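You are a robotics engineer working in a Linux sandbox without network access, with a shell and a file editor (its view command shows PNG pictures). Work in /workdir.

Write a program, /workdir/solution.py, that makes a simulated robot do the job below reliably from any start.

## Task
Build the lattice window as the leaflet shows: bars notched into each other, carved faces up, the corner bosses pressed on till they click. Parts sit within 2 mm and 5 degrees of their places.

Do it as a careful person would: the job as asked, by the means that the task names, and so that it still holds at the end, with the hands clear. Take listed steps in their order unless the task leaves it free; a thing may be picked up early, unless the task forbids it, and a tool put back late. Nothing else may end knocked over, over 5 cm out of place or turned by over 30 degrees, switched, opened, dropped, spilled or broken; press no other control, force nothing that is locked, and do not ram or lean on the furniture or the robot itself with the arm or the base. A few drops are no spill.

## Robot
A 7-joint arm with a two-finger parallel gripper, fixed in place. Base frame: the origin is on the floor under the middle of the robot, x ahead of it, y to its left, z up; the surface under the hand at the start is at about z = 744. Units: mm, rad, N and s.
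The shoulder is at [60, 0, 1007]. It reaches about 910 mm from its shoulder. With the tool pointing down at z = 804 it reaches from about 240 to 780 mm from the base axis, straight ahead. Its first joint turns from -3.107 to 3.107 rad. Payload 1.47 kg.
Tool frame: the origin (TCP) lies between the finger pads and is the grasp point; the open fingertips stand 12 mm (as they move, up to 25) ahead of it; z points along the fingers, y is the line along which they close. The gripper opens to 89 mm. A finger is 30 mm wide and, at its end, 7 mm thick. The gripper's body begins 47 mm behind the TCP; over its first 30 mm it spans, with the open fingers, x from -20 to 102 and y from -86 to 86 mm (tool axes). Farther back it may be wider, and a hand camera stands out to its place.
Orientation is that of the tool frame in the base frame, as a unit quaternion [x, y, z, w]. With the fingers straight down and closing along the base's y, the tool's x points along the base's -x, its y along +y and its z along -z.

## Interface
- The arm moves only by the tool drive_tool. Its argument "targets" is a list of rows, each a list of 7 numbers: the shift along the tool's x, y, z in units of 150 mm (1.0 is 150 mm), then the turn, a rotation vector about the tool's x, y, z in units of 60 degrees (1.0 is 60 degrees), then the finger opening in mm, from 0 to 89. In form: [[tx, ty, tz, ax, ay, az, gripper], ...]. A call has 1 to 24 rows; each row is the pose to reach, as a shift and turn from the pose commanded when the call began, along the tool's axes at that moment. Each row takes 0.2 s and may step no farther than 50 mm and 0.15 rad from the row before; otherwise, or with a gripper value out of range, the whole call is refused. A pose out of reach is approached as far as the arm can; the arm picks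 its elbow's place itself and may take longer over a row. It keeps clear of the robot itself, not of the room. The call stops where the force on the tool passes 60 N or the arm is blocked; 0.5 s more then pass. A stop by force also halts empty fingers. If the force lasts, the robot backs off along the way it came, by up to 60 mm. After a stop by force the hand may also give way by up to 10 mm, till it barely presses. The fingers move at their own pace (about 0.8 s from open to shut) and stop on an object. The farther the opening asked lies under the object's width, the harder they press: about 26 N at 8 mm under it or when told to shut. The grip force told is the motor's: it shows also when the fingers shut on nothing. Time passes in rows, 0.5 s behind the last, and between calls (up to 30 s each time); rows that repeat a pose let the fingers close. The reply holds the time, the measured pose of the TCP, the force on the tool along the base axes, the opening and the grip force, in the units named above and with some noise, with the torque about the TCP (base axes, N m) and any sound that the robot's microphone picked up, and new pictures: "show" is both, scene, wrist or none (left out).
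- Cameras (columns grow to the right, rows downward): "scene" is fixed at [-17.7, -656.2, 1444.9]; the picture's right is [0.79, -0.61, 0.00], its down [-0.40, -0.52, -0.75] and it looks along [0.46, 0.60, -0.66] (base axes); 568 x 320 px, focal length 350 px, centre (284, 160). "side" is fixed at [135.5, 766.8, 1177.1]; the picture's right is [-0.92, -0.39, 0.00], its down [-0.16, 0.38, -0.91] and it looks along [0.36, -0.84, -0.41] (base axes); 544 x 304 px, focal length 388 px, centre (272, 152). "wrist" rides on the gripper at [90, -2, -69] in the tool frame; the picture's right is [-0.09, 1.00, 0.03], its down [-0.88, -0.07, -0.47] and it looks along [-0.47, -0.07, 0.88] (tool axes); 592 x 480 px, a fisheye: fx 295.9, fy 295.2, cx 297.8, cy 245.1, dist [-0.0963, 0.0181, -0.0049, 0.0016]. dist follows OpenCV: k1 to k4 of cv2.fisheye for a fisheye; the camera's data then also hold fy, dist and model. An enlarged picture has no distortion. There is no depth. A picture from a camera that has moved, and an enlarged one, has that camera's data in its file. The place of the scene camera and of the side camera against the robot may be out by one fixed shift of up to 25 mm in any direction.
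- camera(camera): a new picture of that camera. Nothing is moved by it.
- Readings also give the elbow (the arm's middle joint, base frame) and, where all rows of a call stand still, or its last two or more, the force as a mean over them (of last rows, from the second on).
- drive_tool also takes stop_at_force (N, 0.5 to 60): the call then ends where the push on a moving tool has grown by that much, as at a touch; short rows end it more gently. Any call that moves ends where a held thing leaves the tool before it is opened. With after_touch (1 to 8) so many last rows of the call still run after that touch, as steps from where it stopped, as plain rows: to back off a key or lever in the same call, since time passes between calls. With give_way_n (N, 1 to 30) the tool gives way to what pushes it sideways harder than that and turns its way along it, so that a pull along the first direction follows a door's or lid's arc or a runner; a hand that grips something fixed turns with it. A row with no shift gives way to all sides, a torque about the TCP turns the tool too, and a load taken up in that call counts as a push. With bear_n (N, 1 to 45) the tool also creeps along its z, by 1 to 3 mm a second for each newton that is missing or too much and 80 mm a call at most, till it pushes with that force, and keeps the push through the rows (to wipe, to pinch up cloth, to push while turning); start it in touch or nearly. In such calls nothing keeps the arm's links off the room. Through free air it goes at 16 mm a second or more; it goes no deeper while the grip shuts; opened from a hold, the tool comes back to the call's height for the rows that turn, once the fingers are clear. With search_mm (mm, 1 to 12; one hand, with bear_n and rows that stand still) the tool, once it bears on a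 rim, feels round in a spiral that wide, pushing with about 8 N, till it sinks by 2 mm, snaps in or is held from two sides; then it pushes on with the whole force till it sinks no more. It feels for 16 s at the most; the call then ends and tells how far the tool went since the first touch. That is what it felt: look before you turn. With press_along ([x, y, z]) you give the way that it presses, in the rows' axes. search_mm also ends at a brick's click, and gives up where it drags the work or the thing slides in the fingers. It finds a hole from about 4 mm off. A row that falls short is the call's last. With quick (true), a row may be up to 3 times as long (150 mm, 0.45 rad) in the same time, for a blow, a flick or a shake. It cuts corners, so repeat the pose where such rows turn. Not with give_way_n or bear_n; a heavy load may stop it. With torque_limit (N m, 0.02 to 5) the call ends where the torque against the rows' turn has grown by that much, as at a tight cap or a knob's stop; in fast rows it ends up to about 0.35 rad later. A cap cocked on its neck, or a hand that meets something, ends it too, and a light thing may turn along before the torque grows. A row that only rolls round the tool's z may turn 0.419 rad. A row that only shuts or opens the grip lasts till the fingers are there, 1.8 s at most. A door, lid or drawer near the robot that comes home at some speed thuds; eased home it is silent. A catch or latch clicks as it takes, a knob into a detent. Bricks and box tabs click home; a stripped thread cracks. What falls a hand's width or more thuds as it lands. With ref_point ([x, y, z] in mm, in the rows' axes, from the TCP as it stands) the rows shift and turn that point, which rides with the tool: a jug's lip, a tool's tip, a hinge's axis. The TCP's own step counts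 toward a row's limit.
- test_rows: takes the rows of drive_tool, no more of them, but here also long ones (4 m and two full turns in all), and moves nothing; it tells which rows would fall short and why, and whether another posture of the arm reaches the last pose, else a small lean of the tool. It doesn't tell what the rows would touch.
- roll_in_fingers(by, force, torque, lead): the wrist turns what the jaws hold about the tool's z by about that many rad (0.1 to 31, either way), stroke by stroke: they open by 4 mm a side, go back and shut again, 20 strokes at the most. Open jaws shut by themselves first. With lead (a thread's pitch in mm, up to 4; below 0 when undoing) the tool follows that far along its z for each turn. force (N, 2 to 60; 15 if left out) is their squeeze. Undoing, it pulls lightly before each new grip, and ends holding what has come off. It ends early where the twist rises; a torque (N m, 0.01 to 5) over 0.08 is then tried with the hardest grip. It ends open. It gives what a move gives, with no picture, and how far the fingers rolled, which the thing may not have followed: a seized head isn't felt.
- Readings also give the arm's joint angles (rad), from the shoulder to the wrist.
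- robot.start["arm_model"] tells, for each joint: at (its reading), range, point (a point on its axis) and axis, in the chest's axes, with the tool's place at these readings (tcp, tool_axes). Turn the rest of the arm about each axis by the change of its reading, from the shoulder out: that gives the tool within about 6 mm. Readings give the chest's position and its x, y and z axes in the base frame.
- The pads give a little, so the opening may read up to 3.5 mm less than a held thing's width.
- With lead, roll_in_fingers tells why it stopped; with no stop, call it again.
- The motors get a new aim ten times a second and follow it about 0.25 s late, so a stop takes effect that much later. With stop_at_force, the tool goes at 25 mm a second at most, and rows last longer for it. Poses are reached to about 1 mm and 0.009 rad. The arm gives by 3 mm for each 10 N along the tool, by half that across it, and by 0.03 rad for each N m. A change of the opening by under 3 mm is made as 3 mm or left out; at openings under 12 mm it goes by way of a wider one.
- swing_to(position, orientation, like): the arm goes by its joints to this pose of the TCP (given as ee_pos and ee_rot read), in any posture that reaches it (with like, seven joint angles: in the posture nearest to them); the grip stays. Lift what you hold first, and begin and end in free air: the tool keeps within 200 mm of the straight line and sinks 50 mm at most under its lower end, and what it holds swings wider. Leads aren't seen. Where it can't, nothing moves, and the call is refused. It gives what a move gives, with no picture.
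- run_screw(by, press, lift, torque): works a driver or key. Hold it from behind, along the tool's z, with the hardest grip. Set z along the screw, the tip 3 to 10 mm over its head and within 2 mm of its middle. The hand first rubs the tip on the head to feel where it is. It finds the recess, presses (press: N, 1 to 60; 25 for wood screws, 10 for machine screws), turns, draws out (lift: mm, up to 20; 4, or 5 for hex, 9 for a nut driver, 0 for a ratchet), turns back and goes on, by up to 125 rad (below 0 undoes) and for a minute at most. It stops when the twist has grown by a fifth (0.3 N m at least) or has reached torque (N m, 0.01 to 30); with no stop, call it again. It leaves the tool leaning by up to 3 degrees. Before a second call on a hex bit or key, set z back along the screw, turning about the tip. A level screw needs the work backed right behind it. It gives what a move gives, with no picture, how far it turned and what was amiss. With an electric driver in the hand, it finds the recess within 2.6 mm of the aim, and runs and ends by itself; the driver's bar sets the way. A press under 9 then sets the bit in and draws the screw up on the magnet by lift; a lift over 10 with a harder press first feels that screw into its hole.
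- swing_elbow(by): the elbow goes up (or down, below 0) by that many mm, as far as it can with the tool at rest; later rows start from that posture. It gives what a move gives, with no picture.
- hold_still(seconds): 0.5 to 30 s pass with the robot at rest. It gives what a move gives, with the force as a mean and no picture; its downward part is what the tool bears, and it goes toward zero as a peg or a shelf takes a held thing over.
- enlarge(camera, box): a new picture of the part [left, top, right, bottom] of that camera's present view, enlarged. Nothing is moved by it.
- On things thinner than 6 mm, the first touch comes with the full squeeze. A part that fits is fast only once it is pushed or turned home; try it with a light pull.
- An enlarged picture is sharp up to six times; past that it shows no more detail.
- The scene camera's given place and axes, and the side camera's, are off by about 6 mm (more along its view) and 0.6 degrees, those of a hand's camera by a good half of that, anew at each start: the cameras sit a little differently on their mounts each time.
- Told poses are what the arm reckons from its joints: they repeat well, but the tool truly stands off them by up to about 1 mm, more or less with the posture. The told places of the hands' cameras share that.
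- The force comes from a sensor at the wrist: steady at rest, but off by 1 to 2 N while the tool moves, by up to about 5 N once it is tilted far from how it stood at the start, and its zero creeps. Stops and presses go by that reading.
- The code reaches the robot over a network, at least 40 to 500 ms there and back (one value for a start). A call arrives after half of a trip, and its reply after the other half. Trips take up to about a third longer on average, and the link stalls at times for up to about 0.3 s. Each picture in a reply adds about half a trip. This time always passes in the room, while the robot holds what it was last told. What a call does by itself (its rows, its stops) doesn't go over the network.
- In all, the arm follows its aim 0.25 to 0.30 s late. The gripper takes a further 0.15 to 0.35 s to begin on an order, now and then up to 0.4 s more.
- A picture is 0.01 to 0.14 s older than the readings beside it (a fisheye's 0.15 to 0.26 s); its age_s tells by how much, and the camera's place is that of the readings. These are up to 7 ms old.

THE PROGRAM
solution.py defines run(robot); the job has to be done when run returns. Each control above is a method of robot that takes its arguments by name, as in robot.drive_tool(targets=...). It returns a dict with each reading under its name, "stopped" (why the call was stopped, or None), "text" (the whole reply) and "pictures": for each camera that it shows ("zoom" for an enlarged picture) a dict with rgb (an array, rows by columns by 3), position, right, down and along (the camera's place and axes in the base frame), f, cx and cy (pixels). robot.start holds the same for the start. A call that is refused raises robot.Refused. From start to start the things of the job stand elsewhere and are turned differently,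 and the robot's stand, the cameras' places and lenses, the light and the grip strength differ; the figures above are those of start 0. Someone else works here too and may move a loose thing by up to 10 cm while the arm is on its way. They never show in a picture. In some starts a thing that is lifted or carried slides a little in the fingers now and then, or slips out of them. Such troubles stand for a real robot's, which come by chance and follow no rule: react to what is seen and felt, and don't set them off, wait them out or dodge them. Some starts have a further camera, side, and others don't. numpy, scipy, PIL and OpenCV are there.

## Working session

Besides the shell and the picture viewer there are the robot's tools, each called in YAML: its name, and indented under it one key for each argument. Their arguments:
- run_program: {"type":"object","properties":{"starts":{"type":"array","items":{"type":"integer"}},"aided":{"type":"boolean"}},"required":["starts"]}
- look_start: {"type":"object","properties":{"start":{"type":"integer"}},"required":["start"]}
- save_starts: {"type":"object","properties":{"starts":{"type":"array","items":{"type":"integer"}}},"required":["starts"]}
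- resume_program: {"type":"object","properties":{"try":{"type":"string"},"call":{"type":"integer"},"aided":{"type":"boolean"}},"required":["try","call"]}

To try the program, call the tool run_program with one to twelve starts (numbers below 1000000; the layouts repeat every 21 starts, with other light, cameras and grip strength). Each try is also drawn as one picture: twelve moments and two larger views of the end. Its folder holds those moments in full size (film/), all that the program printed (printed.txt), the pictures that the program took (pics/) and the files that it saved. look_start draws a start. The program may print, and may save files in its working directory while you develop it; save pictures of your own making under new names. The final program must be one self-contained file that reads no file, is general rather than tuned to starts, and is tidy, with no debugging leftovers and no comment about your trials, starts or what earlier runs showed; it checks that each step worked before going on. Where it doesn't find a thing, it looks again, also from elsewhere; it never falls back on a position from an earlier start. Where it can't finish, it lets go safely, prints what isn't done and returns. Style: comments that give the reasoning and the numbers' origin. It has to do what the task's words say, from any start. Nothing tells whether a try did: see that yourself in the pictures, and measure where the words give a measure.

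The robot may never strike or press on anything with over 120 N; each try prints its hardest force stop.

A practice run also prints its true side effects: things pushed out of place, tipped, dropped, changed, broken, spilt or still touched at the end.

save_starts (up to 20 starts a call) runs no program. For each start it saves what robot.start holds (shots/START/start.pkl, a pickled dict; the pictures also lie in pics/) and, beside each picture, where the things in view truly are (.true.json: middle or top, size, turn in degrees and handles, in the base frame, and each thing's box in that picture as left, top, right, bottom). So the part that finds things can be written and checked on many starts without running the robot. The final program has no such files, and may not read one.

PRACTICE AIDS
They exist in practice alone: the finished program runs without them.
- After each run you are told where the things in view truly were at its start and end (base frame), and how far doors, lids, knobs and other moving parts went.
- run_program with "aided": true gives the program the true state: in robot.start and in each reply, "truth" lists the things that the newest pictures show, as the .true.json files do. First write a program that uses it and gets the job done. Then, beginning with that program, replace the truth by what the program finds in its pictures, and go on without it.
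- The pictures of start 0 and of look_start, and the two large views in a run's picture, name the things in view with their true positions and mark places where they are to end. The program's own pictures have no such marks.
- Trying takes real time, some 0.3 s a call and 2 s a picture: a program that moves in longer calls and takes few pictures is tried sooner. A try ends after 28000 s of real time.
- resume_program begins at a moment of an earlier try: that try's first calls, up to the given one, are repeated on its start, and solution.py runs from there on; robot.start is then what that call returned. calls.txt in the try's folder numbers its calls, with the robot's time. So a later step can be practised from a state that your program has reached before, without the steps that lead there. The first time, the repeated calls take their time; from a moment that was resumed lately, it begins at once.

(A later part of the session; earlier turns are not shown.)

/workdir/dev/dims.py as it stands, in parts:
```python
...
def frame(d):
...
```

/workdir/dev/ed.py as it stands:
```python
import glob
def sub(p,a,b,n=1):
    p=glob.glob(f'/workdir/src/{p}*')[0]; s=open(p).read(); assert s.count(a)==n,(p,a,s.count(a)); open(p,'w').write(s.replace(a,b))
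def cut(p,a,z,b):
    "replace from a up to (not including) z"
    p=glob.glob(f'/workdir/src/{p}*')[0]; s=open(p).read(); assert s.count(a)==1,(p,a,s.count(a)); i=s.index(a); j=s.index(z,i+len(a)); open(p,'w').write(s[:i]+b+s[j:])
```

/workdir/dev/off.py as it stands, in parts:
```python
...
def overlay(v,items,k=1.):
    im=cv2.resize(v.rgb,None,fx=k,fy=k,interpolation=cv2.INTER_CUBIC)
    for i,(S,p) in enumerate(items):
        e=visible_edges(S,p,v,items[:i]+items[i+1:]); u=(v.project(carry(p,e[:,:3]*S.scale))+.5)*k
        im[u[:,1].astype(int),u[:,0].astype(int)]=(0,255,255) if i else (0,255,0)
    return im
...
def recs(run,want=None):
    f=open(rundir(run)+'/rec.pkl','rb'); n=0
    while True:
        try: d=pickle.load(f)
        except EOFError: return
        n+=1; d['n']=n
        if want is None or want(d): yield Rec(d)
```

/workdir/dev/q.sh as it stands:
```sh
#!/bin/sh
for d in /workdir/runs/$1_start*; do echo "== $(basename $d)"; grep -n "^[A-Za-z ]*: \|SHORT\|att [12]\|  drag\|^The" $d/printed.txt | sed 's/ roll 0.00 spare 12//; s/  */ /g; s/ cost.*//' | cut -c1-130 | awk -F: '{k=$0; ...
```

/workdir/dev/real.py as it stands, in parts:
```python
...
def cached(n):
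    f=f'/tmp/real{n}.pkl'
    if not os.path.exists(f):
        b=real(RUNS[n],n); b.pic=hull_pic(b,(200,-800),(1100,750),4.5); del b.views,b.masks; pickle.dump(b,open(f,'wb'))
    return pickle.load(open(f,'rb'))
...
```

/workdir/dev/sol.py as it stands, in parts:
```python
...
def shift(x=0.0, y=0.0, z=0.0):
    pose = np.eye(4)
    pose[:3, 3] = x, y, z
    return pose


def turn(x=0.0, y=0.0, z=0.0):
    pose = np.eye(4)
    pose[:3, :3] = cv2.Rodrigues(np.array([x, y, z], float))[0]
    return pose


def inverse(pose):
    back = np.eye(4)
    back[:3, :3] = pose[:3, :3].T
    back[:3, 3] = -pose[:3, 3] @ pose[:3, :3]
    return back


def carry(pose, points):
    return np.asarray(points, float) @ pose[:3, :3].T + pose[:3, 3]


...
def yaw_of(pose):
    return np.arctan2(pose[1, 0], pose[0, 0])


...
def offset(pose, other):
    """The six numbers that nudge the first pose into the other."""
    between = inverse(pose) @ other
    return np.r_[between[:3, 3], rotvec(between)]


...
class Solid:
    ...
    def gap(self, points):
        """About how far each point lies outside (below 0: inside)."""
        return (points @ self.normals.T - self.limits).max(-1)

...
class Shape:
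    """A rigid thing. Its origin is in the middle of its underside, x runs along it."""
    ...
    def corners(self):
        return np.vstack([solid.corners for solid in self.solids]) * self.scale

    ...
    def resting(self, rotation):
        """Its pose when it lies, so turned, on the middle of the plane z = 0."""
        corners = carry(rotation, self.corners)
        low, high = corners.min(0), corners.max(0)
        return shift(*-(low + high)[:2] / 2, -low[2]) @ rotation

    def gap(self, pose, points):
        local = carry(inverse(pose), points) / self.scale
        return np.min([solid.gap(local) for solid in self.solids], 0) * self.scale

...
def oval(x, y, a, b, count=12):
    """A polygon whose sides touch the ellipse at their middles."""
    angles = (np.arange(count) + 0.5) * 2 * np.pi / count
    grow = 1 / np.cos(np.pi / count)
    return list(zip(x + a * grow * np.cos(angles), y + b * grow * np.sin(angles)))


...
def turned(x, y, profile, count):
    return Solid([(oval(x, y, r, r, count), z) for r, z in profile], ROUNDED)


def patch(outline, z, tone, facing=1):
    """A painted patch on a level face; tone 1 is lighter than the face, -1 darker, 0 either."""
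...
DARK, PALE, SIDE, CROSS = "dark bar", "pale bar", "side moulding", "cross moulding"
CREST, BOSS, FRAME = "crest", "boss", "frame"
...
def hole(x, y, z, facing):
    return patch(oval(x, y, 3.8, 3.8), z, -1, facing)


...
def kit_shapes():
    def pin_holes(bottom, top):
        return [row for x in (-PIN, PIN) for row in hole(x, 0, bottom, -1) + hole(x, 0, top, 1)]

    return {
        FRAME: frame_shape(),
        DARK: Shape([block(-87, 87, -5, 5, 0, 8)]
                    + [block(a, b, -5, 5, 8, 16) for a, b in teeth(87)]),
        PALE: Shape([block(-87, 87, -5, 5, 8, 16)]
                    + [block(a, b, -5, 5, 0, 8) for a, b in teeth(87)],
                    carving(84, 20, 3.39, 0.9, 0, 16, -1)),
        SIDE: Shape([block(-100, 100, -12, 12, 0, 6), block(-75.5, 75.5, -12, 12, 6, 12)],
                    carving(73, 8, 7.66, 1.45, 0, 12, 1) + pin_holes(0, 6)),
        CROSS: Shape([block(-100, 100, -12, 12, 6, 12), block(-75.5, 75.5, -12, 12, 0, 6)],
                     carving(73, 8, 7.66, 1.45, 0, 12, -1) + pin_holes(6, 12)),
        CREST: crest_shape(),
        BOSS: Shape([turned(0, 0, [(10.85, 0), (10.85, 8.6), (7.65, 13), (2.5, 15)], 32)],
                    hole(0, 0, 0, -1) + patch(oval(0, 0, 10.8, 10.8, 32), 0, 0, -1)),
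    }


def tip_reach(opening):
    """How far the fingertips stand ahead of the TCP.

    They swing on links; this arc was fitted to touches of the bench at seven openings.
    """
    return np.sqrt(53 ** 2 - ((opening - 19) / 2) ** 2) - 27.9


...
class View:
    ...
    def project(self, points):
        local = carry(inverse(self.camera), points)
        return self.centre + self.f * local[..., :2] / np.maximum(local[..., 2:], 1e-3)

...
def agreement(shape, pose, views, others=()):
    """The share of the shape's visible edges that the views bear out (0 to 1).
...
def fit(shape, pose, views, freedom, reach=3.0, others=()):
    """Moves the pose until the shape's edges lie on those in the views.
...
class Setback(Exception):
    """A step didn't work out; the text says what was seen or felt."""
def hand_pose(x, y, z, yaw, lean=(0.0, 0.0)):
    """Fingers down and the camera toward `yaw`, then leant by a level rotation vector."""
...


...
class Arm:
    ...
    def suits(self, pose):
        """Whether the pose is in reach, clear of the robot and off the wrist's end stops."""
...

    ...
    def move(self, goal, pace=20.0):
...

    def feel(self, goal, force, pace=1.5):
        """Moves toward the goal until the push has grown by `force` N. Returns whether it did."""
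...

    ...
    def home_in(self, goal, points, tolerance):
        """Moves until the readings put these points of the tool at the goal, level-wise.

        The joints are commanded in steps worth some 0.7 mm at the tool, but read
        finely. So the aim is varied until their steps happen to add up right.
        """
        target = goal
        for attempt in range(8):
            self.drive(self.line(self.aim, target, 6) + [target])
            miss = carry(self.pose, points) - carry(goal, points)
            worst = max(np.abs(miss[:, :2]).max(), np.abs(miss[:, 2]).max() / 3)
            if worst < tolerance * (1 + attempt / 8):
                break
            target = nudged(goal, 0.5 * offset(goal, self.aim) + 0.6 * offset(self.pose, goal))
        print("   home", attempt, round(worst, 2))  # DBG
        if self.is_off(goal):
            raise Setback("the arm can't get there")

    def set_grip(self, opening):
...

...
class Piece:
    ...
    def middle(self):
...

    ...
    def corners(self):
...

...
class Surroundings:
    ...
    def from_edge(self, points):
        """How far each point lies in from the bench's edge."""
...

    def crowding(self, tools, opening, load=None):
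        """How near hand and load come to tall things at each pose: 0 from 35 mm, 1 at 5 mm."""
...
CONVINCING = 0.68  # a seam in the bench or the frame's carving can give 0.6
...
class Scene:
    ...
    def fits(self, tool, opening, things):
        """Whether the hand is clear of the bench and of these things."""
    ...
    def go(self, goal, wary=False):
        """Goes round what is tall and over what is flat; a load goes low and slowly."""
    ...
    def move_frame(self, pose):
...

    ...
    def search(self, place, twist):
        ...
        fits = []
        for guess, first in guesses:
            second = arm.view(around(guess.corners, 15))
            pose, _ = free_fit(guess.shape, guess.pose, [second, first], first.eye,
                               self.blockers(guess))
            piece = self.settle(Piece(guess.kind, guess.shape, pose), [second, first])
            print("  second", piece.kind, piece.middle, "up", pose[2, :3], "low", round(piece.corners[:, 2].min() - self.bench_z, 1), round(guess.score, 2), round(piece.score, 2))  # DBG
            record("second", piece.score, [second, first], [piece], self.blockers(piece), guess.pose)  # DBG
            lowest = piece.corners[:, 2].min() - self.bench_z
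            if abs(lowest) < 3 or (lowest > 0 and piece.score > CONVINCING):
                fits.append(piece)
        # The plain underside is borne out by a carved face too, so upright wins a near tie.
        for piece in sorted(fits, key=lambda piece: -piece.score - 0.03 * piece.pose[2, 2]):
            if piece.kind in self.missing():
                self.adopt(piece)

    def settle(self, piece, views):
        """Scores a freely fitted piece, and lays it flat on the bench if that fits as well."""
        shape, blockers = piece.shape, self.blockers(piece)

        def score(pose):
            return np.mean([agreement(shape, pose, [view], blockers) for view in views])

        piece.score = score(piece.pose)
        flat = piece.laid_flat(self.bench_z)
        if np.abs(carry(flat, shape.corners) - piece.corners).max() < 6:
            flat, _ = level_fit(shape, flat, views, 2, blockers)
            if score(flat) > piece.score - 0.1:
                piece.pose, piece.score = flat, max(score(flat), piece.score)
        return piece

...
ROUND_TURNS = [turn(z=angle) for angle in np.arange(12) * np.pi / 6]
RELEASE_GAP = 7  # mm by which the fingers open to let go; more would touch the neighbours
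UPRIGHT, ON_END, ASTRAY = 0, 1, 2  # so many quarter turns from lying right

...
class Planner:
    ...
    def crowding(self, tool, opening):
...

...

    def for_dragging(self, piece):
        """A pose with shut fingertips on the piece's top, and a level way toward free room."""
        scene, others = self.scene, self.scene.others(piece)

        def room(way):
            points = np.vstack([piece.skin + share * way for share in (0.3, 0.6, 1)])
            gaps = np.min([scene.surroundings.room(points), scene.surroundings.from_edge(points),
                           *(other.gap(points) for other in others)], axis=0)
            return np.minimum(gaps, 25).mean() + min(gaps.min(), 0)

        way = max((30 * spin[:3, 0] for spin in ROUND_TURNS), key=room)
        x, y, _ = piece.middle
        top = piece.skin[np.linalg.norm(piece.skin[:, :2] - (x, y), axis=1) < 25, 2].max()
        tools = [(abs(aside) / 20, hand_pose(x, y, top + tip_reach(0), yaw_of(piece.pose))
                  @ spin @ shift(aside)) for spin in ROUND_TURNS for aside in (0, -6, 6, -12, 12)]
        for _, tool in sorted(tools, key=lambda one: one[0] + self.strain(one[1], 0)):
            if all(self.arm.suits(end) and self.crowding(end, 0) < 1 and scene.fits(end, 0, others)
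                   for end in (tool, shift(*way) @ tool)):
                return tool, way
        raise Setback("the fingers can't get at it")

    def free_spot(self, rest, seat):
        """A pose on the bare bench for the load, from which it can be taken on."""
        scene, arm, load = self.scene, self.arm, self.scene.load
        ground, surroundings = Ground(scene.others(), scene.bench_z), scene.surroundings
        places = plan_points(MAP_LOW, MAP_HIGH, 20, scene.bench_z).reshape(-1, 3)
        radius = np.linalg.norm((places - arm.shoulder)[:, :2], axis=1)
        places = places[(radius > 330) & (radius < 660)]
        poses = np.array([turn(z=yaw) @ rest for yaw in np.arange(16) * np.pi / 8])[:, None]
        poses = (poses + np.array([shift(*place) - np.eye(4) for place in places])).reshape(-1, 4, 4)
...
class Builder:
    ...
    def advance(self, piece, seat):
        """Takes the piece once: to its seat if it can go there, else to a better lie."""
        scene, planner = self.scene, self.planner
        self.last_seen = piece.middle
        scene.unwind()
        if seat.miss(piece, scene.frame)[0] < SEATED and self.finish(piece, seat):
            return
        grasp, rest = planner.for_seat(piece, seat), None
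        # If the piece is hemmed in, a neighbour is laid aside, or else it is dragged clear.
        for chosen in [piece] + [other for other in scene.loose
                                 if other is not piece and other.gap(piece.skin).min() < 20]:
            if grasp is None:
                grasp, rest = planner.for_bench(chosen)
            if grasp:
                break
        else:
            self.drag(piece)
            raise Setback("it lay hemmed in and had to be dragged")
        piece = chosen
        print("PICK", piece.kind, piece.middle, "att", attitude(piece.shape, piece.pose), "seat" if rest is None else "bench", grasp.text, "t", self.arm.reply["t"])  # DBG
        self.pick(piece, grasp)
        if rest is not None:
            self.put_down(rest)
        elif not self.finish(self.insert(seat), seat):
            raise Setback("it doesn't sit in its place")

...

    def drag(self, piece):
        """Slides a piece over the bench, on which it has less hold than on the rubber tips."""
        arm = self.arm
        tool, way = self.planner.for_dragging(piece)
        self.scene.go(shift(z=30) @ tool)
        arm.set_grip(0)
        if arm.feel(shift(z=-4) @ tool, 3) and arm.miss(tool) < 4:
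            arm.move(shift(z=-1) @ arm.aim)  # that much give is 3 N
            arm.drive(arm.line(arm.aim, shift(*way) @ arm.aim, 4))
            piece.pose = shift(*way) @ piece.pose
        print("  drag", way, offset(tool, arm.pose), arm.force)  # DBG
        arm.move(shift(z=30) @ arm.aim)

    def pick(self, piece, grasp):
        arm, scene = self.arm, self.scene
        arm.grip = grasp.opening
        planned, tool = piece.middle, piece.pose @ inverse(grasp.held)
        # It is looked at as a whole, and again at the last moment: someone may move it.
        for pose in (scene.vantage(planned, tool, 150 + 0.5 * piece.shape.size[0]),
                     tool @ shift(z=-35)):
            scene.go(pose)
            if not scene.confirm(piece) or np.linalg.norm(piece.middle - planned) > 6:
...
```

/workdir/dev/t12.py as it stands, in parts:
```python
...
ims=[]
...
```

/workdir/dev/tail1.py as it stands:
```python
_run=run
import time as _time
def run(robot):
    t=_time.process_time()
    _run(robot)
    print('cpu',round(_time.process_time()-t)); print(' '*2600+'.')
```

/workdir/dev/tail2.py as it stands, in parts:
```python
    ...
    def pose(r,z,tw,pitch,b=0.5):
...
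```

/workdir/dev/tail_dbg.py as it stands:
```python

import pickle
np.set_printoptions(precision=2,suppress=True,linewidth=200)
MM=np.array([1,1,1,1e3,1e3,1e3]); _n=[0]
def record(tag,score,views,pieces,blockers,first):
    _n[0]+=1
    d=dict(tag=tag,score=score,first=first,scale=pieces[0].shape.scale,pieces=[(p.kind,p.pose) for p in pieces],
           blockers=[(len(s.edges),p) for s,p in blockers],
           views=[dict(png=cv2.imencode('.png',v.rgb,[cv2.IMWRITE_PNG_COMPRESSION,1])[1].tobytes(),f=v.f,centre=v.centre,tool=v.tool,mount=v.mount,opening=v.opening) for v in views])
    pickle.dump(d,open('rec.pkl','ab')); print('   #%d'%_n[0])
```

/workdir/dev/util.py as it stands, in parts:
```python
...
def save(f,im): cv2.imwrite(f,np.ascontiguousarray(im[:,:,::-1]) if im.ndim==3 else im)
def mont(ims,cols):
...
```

View /tmp/m.png

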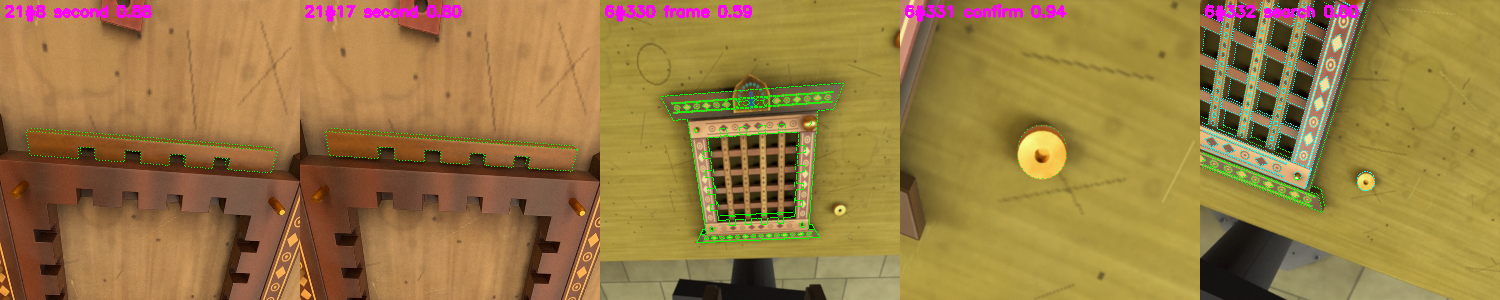

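```bash
cd /workdir/dev; python3 - <<'E'
from off import *
R={r.n:r for r in recs((27,6),lambda d:d['n'] in (210,218,219,233,235,236))}
p=R[210].pieces[0]; sc=p.shape.scale; ims=[]
for ns in ((210,218,219),(233,235,236)):
  views=[v for n in ns for v in R[n].views]
  for rad in (2.8,3.1,3.4,3.8):
    S=Shape([turned(0, 0, [(10.85, 0), (10.85, 8.6), (7.65, 13), (2.5, 15)], 32)],patch(oval(0,0,rad,rad),0,0,-1)+patch(oval(0, 0, 10.8, 10.8, 32), 0, 0, -1),sc)
    q=shift(*R[ns[0]].pieces[0].pose[:2,3],745)@turn(x=np.pi)
    q,s=fit(S,q,views,(5,5,5,.001,.001,.001),3); q,s=fit(S,q,views,(5,5,5,.001,.001,.001),1.5); print(ns,rad,round(s,2),[round(agreement(S,q,[v]),2) for v in views],q[:3,3].round(1))
  for v in views[-3:]:
    im=overlay(v,[(S,q)],2); c=(v.project(q[:3,3][None])[0]*2).astype(int); ims.append(im[c[1]-150:c[1]+110,c[0]-130:c[0]+130])
save('/tmp/m.png',mont(ims,6))
E
```

```text
(210, 218, 219) 2.8 0.61 [0.69, 0.46, 0.67, 0.68] [ 553.  -132.4  744.9]
(210, 218, 219) 3.1 0.66 [0.72, 0.43, 0.75, 0.73] [ 552.9 -132.4  744.8]
(210, 218, 219) 3.4 0.68 [0.78, 0.47, 0.72, 0.71] [ 552.9 -132.4  744.9]
(210, 218, 219) 3.8 0.6 [0.68, 0.48, 0.63, 0.61] [ 553.  -132.4  744.9]
(233, 235, 236) 2.8 0.64 [0.58, 0.77, 0.65] [400.1 -97.7 744.9]
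(233, 235, 236) 3.1 0.74 [0.67, 0.84, 0.68] [400.1 -97.7 744.8]
(233, 235, 236) 3.4 0.74 [0.68, 0.85, 0.68] [400.  -97.7 744.8]
(233, 235, 236) 3.8 0.59 [0.55, 0.74, 0.57] [400.1 -97.7 744.8]
```

View /tmp/m.png

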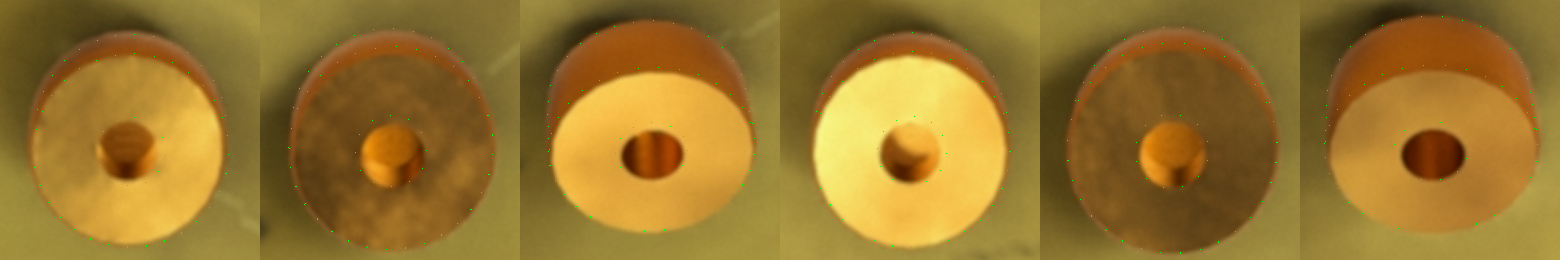

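```bash
cd /workdir/dev; python3 - <<'E'
from ed import *
sub('20','''                    hole(0, 0, 0, -1) + patch(oval(0, 0, 10.8, 10.8, 32), 0, 0, -1)),''',
'''                    [row for r in (3.25, 10.4) for row in patch(oval(0, 0, r, r, 24), 0, 0, -1)]),''')
sub('40','''            if worst < tolerance * (1 + attempt / 8):
''','''            if worst < tolerance * (1 + attempt / 8) or np.linalg.norm(self.force) > 8:
''')
sub('60','''            lowest = piece.corners[:, 2].min() - self.bench_z
            if abs(lowest) < 3 or (lowest > 0 and piece.score > CONVINCING):
''','''            lowest = piece.corners[:, 2].min() - self.bench_z
            propped = lowest > 0 and min(other.gap(piece.skin).min() for other in self.others()) < 2.5
            if abs(lowest) < 2.5 or (propped and piece.score > CONVINCING):
''')
sub('60','''        if np.abs(carry(flat, shape.corners) - piece.corners).max() < 6:
''','''        if np.abs(carry(flat, shape.corners) - piece.corners).max() < (6 if shape.is_long else 3):
''')
cut('65','    def for_dragging(self, piece):','    def free_spot','''    def for_shoving(self, piece):
        """How shut fingertips can part a hemmed-in piece from its neighbour, by pushing either.

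        Returns what is to be pushed, the tool's pose next to it, and the level way.
        """
        scene, others = self.scene, self.scene.others(piece)
        neighbour = min(others, key=lambda other: other.gap(piece.skin).min())

        def room(yaw):
            points = np.vstack([piece.skin + SHOVE * share * turn(z=yaw)[:3, 0]
                                for share in (0.3, 0.6, 1)])
            gaps = np.min([scene.surroundings.room(points), scene.surroundings.from_edge(points),
                           *(other.gap(points) for other in others)], axis=0)
            return np.minimum(gaps, 25).mean() + min(gaps.min(), 0)

        yaws = sorted(yaw_of(piece.pose) + np.arange(12) * np.pi / 6, key=room, reverse=True)
        sides = (piece, 1, scene.bench_z + 3), (neighbour, -1, piece.corners[:, 2].max() + 2)
        for yaw, (thing, sign, tips), aside, spin in itertools.product(
                yaws[:7], sides, (0, -6, 6, -12, 12), ROUND_TURNS[::3]):
            way = sign * SHOVE * turn(z=yaw)[:3, 0]
            tool = hand_pose(*piece.middle[:2] + way[:2] * (sign < 0), tips + tip_reach(0), yaw)
            tool = tool @ shift(y=aside) @ spin
            if scene.fits(tool, 0, [thing]):
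                continue
            while not scene.fits(tool, 0, [thing]):
                tool = shift(*-way / 10) @ tool
            rest = [other for other in scene.others() if other is not thing]
            if all(self.arm.suits(end) and self.crowding(end, 0) < 1 and scene.fits(end, 0, rest)
                   for end in (tool, shift(*way) @ tool)):
                return thing, tool, way
        raise Setback("the fingers can't get at it")

''')
sub('65','''UPRIGHT, ON_END''','''SHOVE = 27  # mm; an open finger needs a gap of 21
UPRIGHT, ON_END''')
cut('70','    def drag(self, piece):','    def pick(self','''    def shove(self, thing, tool, way):
        """Pushes a thing over the bench with shut fingertips."""
        arm, scene = self.arm, self.scene
        scene.go(shift(z=40) @ tool)
        arm.set_grip(0)
        if not arm.feel(tool, 3, pace=4):
            arm.feel(shift(*way) @ tool, 10, pace=4)
            pose = shift(*(arm.pose - tool)[:2, 3]) @ thing.pose
            if thing is scene.frame:
                scene.move_frame(pose)
            thing.pose = pose
        print("  drag", thing.kind, way, offset(tool, arm.pose), arm.force)  # DBG
        arm.move(shift(*-way / 10, ) @ arm.aim)
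        arm.move(shift(z=40) @ arm.aim)

''')
sub('70','shift(*-way / 10, )','shift(*-way / 10)')
sub('70','''            self.drag(piece)
            raise Setback("it lay hemmed in and had to be dragged")''','''            self.shove(*planner.for_shoving(piece))
            raise Setback("it lay hemmed in, and room had to be made")''')
sub('70','a neighbour is laid aside, or else it is dragged clear.','a neighbour is laid aside, or else the two are pushed apart.')
E
cd ..
sed -i "s/^PLAN=.*/PLAN={0:(124,0,np.pi\/2,19),4:(124,0,np.pi\/2,19),9:(131,0,np.pi\/2,19),14:'tip',15:'tip'}/" dev/tail_hem.py; ./build.sh dev/tail_dbg.py dev/tail_hem.py dev/tail1.py; cd dev; python3 - <<'E'
from real import *
import io,contextlib
for n in (6,0):
  with contextlib.redirect_stdout(io.StringIO()): b=cached(n)
  sc,arm,pl=b.scene,b.arm,b.planner; s=sc.frame.shape.scale; F=sc.frame.pose
  def P(k,x,y,yaw,roll=0): return Piece(k,sc.shapes[k],F@shift(x*s,y*s)@turn(z=yaw)@sc.shapes[k].resting(turn(x=roll)))
  h=np.pi/2
  for name,ps in dict(side=[P(DARK,110,0,h)],lying=[P(DARK,114,0,h,h)],boss=[P(BOSS,116,92,0)],bossin=[P(BOSS,63,63,0)],pair=[P(DARK,200,0,h),P(PALE,211,0,h)],three=[P(DARK,200,0,h),P(PALE,211,0,h),P(SIDE,182,0,h)],sill=[P(PALE,0,-130,0)]).items():
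    sc.loose=ps; t=time.time()
    try: th,tool,way=pl.for_shoving(ps[0]); print(name,th.kind,(inverse(F)@tool)[:3,3].round(),(way@F[:3,:3]).round(),round(time.time()-t,1))
    except Setback as e: print(name,e)
E
```

```text
side frame [117.   0.  42.] [-27.   0.   0.] 0.3
lying frame [118.   0.  36.] [-27.   0.   0.] 0.2
boss frame [119.  85.  41.] [-23.  14.   0.] 0.2
bossin frame [54. 57. 41.] [23. 13.  0.] 0.2
pair dark bar [181. 100.  27.] [  0. -27.   0.] 1.8
three the fingers can't get at it
sill frame [  -5. -135.   42.] [14. 23.  0.] 0.3
side frame [119.  -0.  42.] [-27.   0.   0.] 0.2
lying frame [120.  -0.  36.] [-27.   0.   0.] 0.2
boss frame [121.  87.  41.] [-23.  14.   0.] 0.2
bossin frame [55. 58. 41.] [23. 13.  0.] 0.2
pair dark bar [185. 103.  27.] [ -0. -27.   0.] 1.7
three the fingers can't get at it
sill frame [  -0. -131.   42.] [ 0. 27.  0.] 0.3
```

run_program:
  starts: [6,21]

```text
start 6: the program ran to its end; ended at 1980 s after 1265 calls; force stops 0; side effects: none; picture: runs/028_start6/film.png
truly, at the start (base frame, mm): dark lattice bar middle [271.0, 336.0, 739.0], turned 98.0 degrees; pale lattice bar middle [373.0, -299.0, 739.0], turned -83.0 degrees; dark lattice bar middle [381.0, 306.0, 739.0], turned -99.0 degrees; pale lattice bar middle [436.0, 297.0, 739.0], turned -79.0 degrees; dark lattice bar middle [615.0, 431.0, 739.0], turned 92.0 degrees; pale lattice bar middle [541.0, 341.0, 739.0], turned -89.0 degrees; dark lattice bar middle [472.0, 387.0, 739.0], turned -91.0 degrees; pale lattice bar middle [647.0, 206.0, 739.0], turned -102.0 degrees; side moulding middle [339.0, 364.0, 737.0], turned 90.0 degrees; cross moulding middle [449.0, -287.0, 737.0], turned -96.0 degrees; side moulding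 middle [517.0, -334.0, 737.0], turned 105.0 degrees; cross moulding middle [558.0, -272.0, 737.0], turned -75.0 degrees; peacock crest middle [652.0, -200.0, 738.0], turned 153.0 degrees; corner boss middle [676.0, -131.0, 738.0], turned 64.0 degrees; corner boss middle [532.0, -134.0, 738.0], turned -166.0 degrees; corner boss middle [637.0, 52.0, 738.0], turned -69.0 degrees
truly, at the end (base frame, mm): dark lattice bar middle [406.0, 114.0, 746.0], turned 99.0 degrees; pale lattice bar middle [454.0, 106.0, 746.0], turned 9.0 degrees; dark lattice bar middle [498.0, 128.0, 746.0], turned -81.0 degrees; pale lattice bar middle [459.0, 75.0, 746.0], turned -171.0 degrees; dark lattice bar middle [436.0, 119.0, 746.0], turned 99.0 degrees; pale lattice bar middle [445.0, 167.0, 746.0], turned -171.0 degrees; dark lattice bar middle [467.0, 123.0, 746.0], turned -81.0 degrees; pale lattice bar middle [450.0, 136.0, 746.0], turned -171.0 degrees; side moulding middle [465.0, 37.0, 760.0], turned 9.0 degrees; cross moulding middle [368.0, 108.0, 760.0], turned -81.0 degrees; side moulding middle [439.0, 206.0, 760.0], turned -171.0 degrees; cross moulding middle [536.0, 134.0, 760.0], turned 98.0 degrees; peacock crest middle [578.0, 141.0, 761.0], turned -81.0 degrees; corner boss middle [523.0, 218.0, 773.0], turned 38.0 degrees; corner boss middle [380.0, 24.0, 773.0], turned 22.0 degrees; corner boss middle [548.0, 50.0, 773.0], turned 28.0 degrees
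                                                                                                                                                                                                                                                                                                                                                                                                                                                                                                                                                                                                                                                                                                                                                                                                                                                                                                                                                                                                                                                                                                                                                                                                                                                                                                                                                                                                                                                                                                                                                                                                                                                                                                                                                                                                                                                                                                                                                                                                                                                                                                                                                                                                                                                                                                                                                                                                                                                                                                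                                                                                                  .

start 21: the program ran to its end; ended at 1593 s after 1093 calls; force stops 0; side effects: none; picture: runs/028_start21/film.png
truly, at the start (base frame, mm): dark lattice bar middle [369.0, 274.0, 752.0], turned -107.0 degrees; pale lattice bar middle [432.0, 257.0, 752.0], turned 87.0 degrees; dark lattice bar middle [556.0, 108.0, 752.0], turned 8.0 degrees; pale lattice bar middle [507.0, 264.0, 752.0], turned -88.0 degrees; dark lattice bar middle [551.0, 304.0, 752.0], turned 88.0 degrees; pale lattice bar middle [474.0, 234.0, 752.0], turned -86.0 degrees; dark lattice bar middle [745.0, 235.0, 752.0], turned -43.0 degrees; pale lattice bar middle [661.0, 227.0, 752.0], turned -73.0 degrees; side moulding middle [331.0, -368.0, 750.0], turned 84.0 degrees; cross moulding middle [388.0, -378.0, 750.0], turned -103.0 degrees; side moulding middle [464.0, -334.0, 750.0], turned -101.0 degrees; cross moulding middle [504.0, -371.0, 750.0], turned -99.0 degrees; peacock crest middle [566.0, -452.0, 751.0], turned -179.0 degrees; corner boss middle [524.0, -507.0, 752.0], turned 175.0 degrees; corner boss middle [687.0, -31.0, 752.0], turned 81.0 degrees; corner boss middle [612.0, -312.0, 752.0], turned -23.0 degrees
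truly, at the end (base frame, mm): dark lattice bar middle [523.0, -9.0, 760.0], turned 86.0 degrees; pale lattice bar middle [479.0, 41.0, 760.0], turned 176.0 degrees; dark lattice bar middle [460.0, -5.0, 760.0], turned -94.0 degrees; pale lattice bar middle [477.0, 10.0, 760.0], turned 176.0 degrees; dark lattice bar middle [491.0, -7.0, 760.0], turned 86.0 degrees; pale lattice bar middle [441.0, -180.0, 830.0], turned 101.0 degrees; dark lattice bar middle [429.0, -3.0, 760.0], turned -94.0 degrees; pale lattice bar middle [475.0, -22.0, 760.0], turned 176.0 degrees; side moulding middle [331.0, -368.0, 750.0], turned 84.0 degrees; cross moulding middle [388.0, -378.0, 750.0], turned -103.0 degrees; side moulding middle [464.0, -334.0, 750.0], turned -101.0 degrees; cross moulding middle [504.0, -371.0, 750.0], turned -99.0 degrees; peacock crest middle [566.0, -452.0, 751.0], turned -179.0 degrees; corner boss middle [524.0, -507.0, 752.0], turned 175.0 degrees; corner boss middle [687.0, -31.0, 752.0], turned 81.0 degrees; corner boss middle [612.0, -312.0, 752.0], turned -23.0 degrees
                                                                                                                                                                                                                                                                                                                                                                                                                                                                                                                                                                                                                                                                                                                                                                                                                                                                                                                                                                                                                                                                                                                                                                                                                                                                                                                                        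                                                                                                                                                                                                                                                                                                                                                                                                                                                                                                                                                                                                                                                                                                                                                                                                                                                                                                                                                                                                                                                                                                                                                                                                                                                          .
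```

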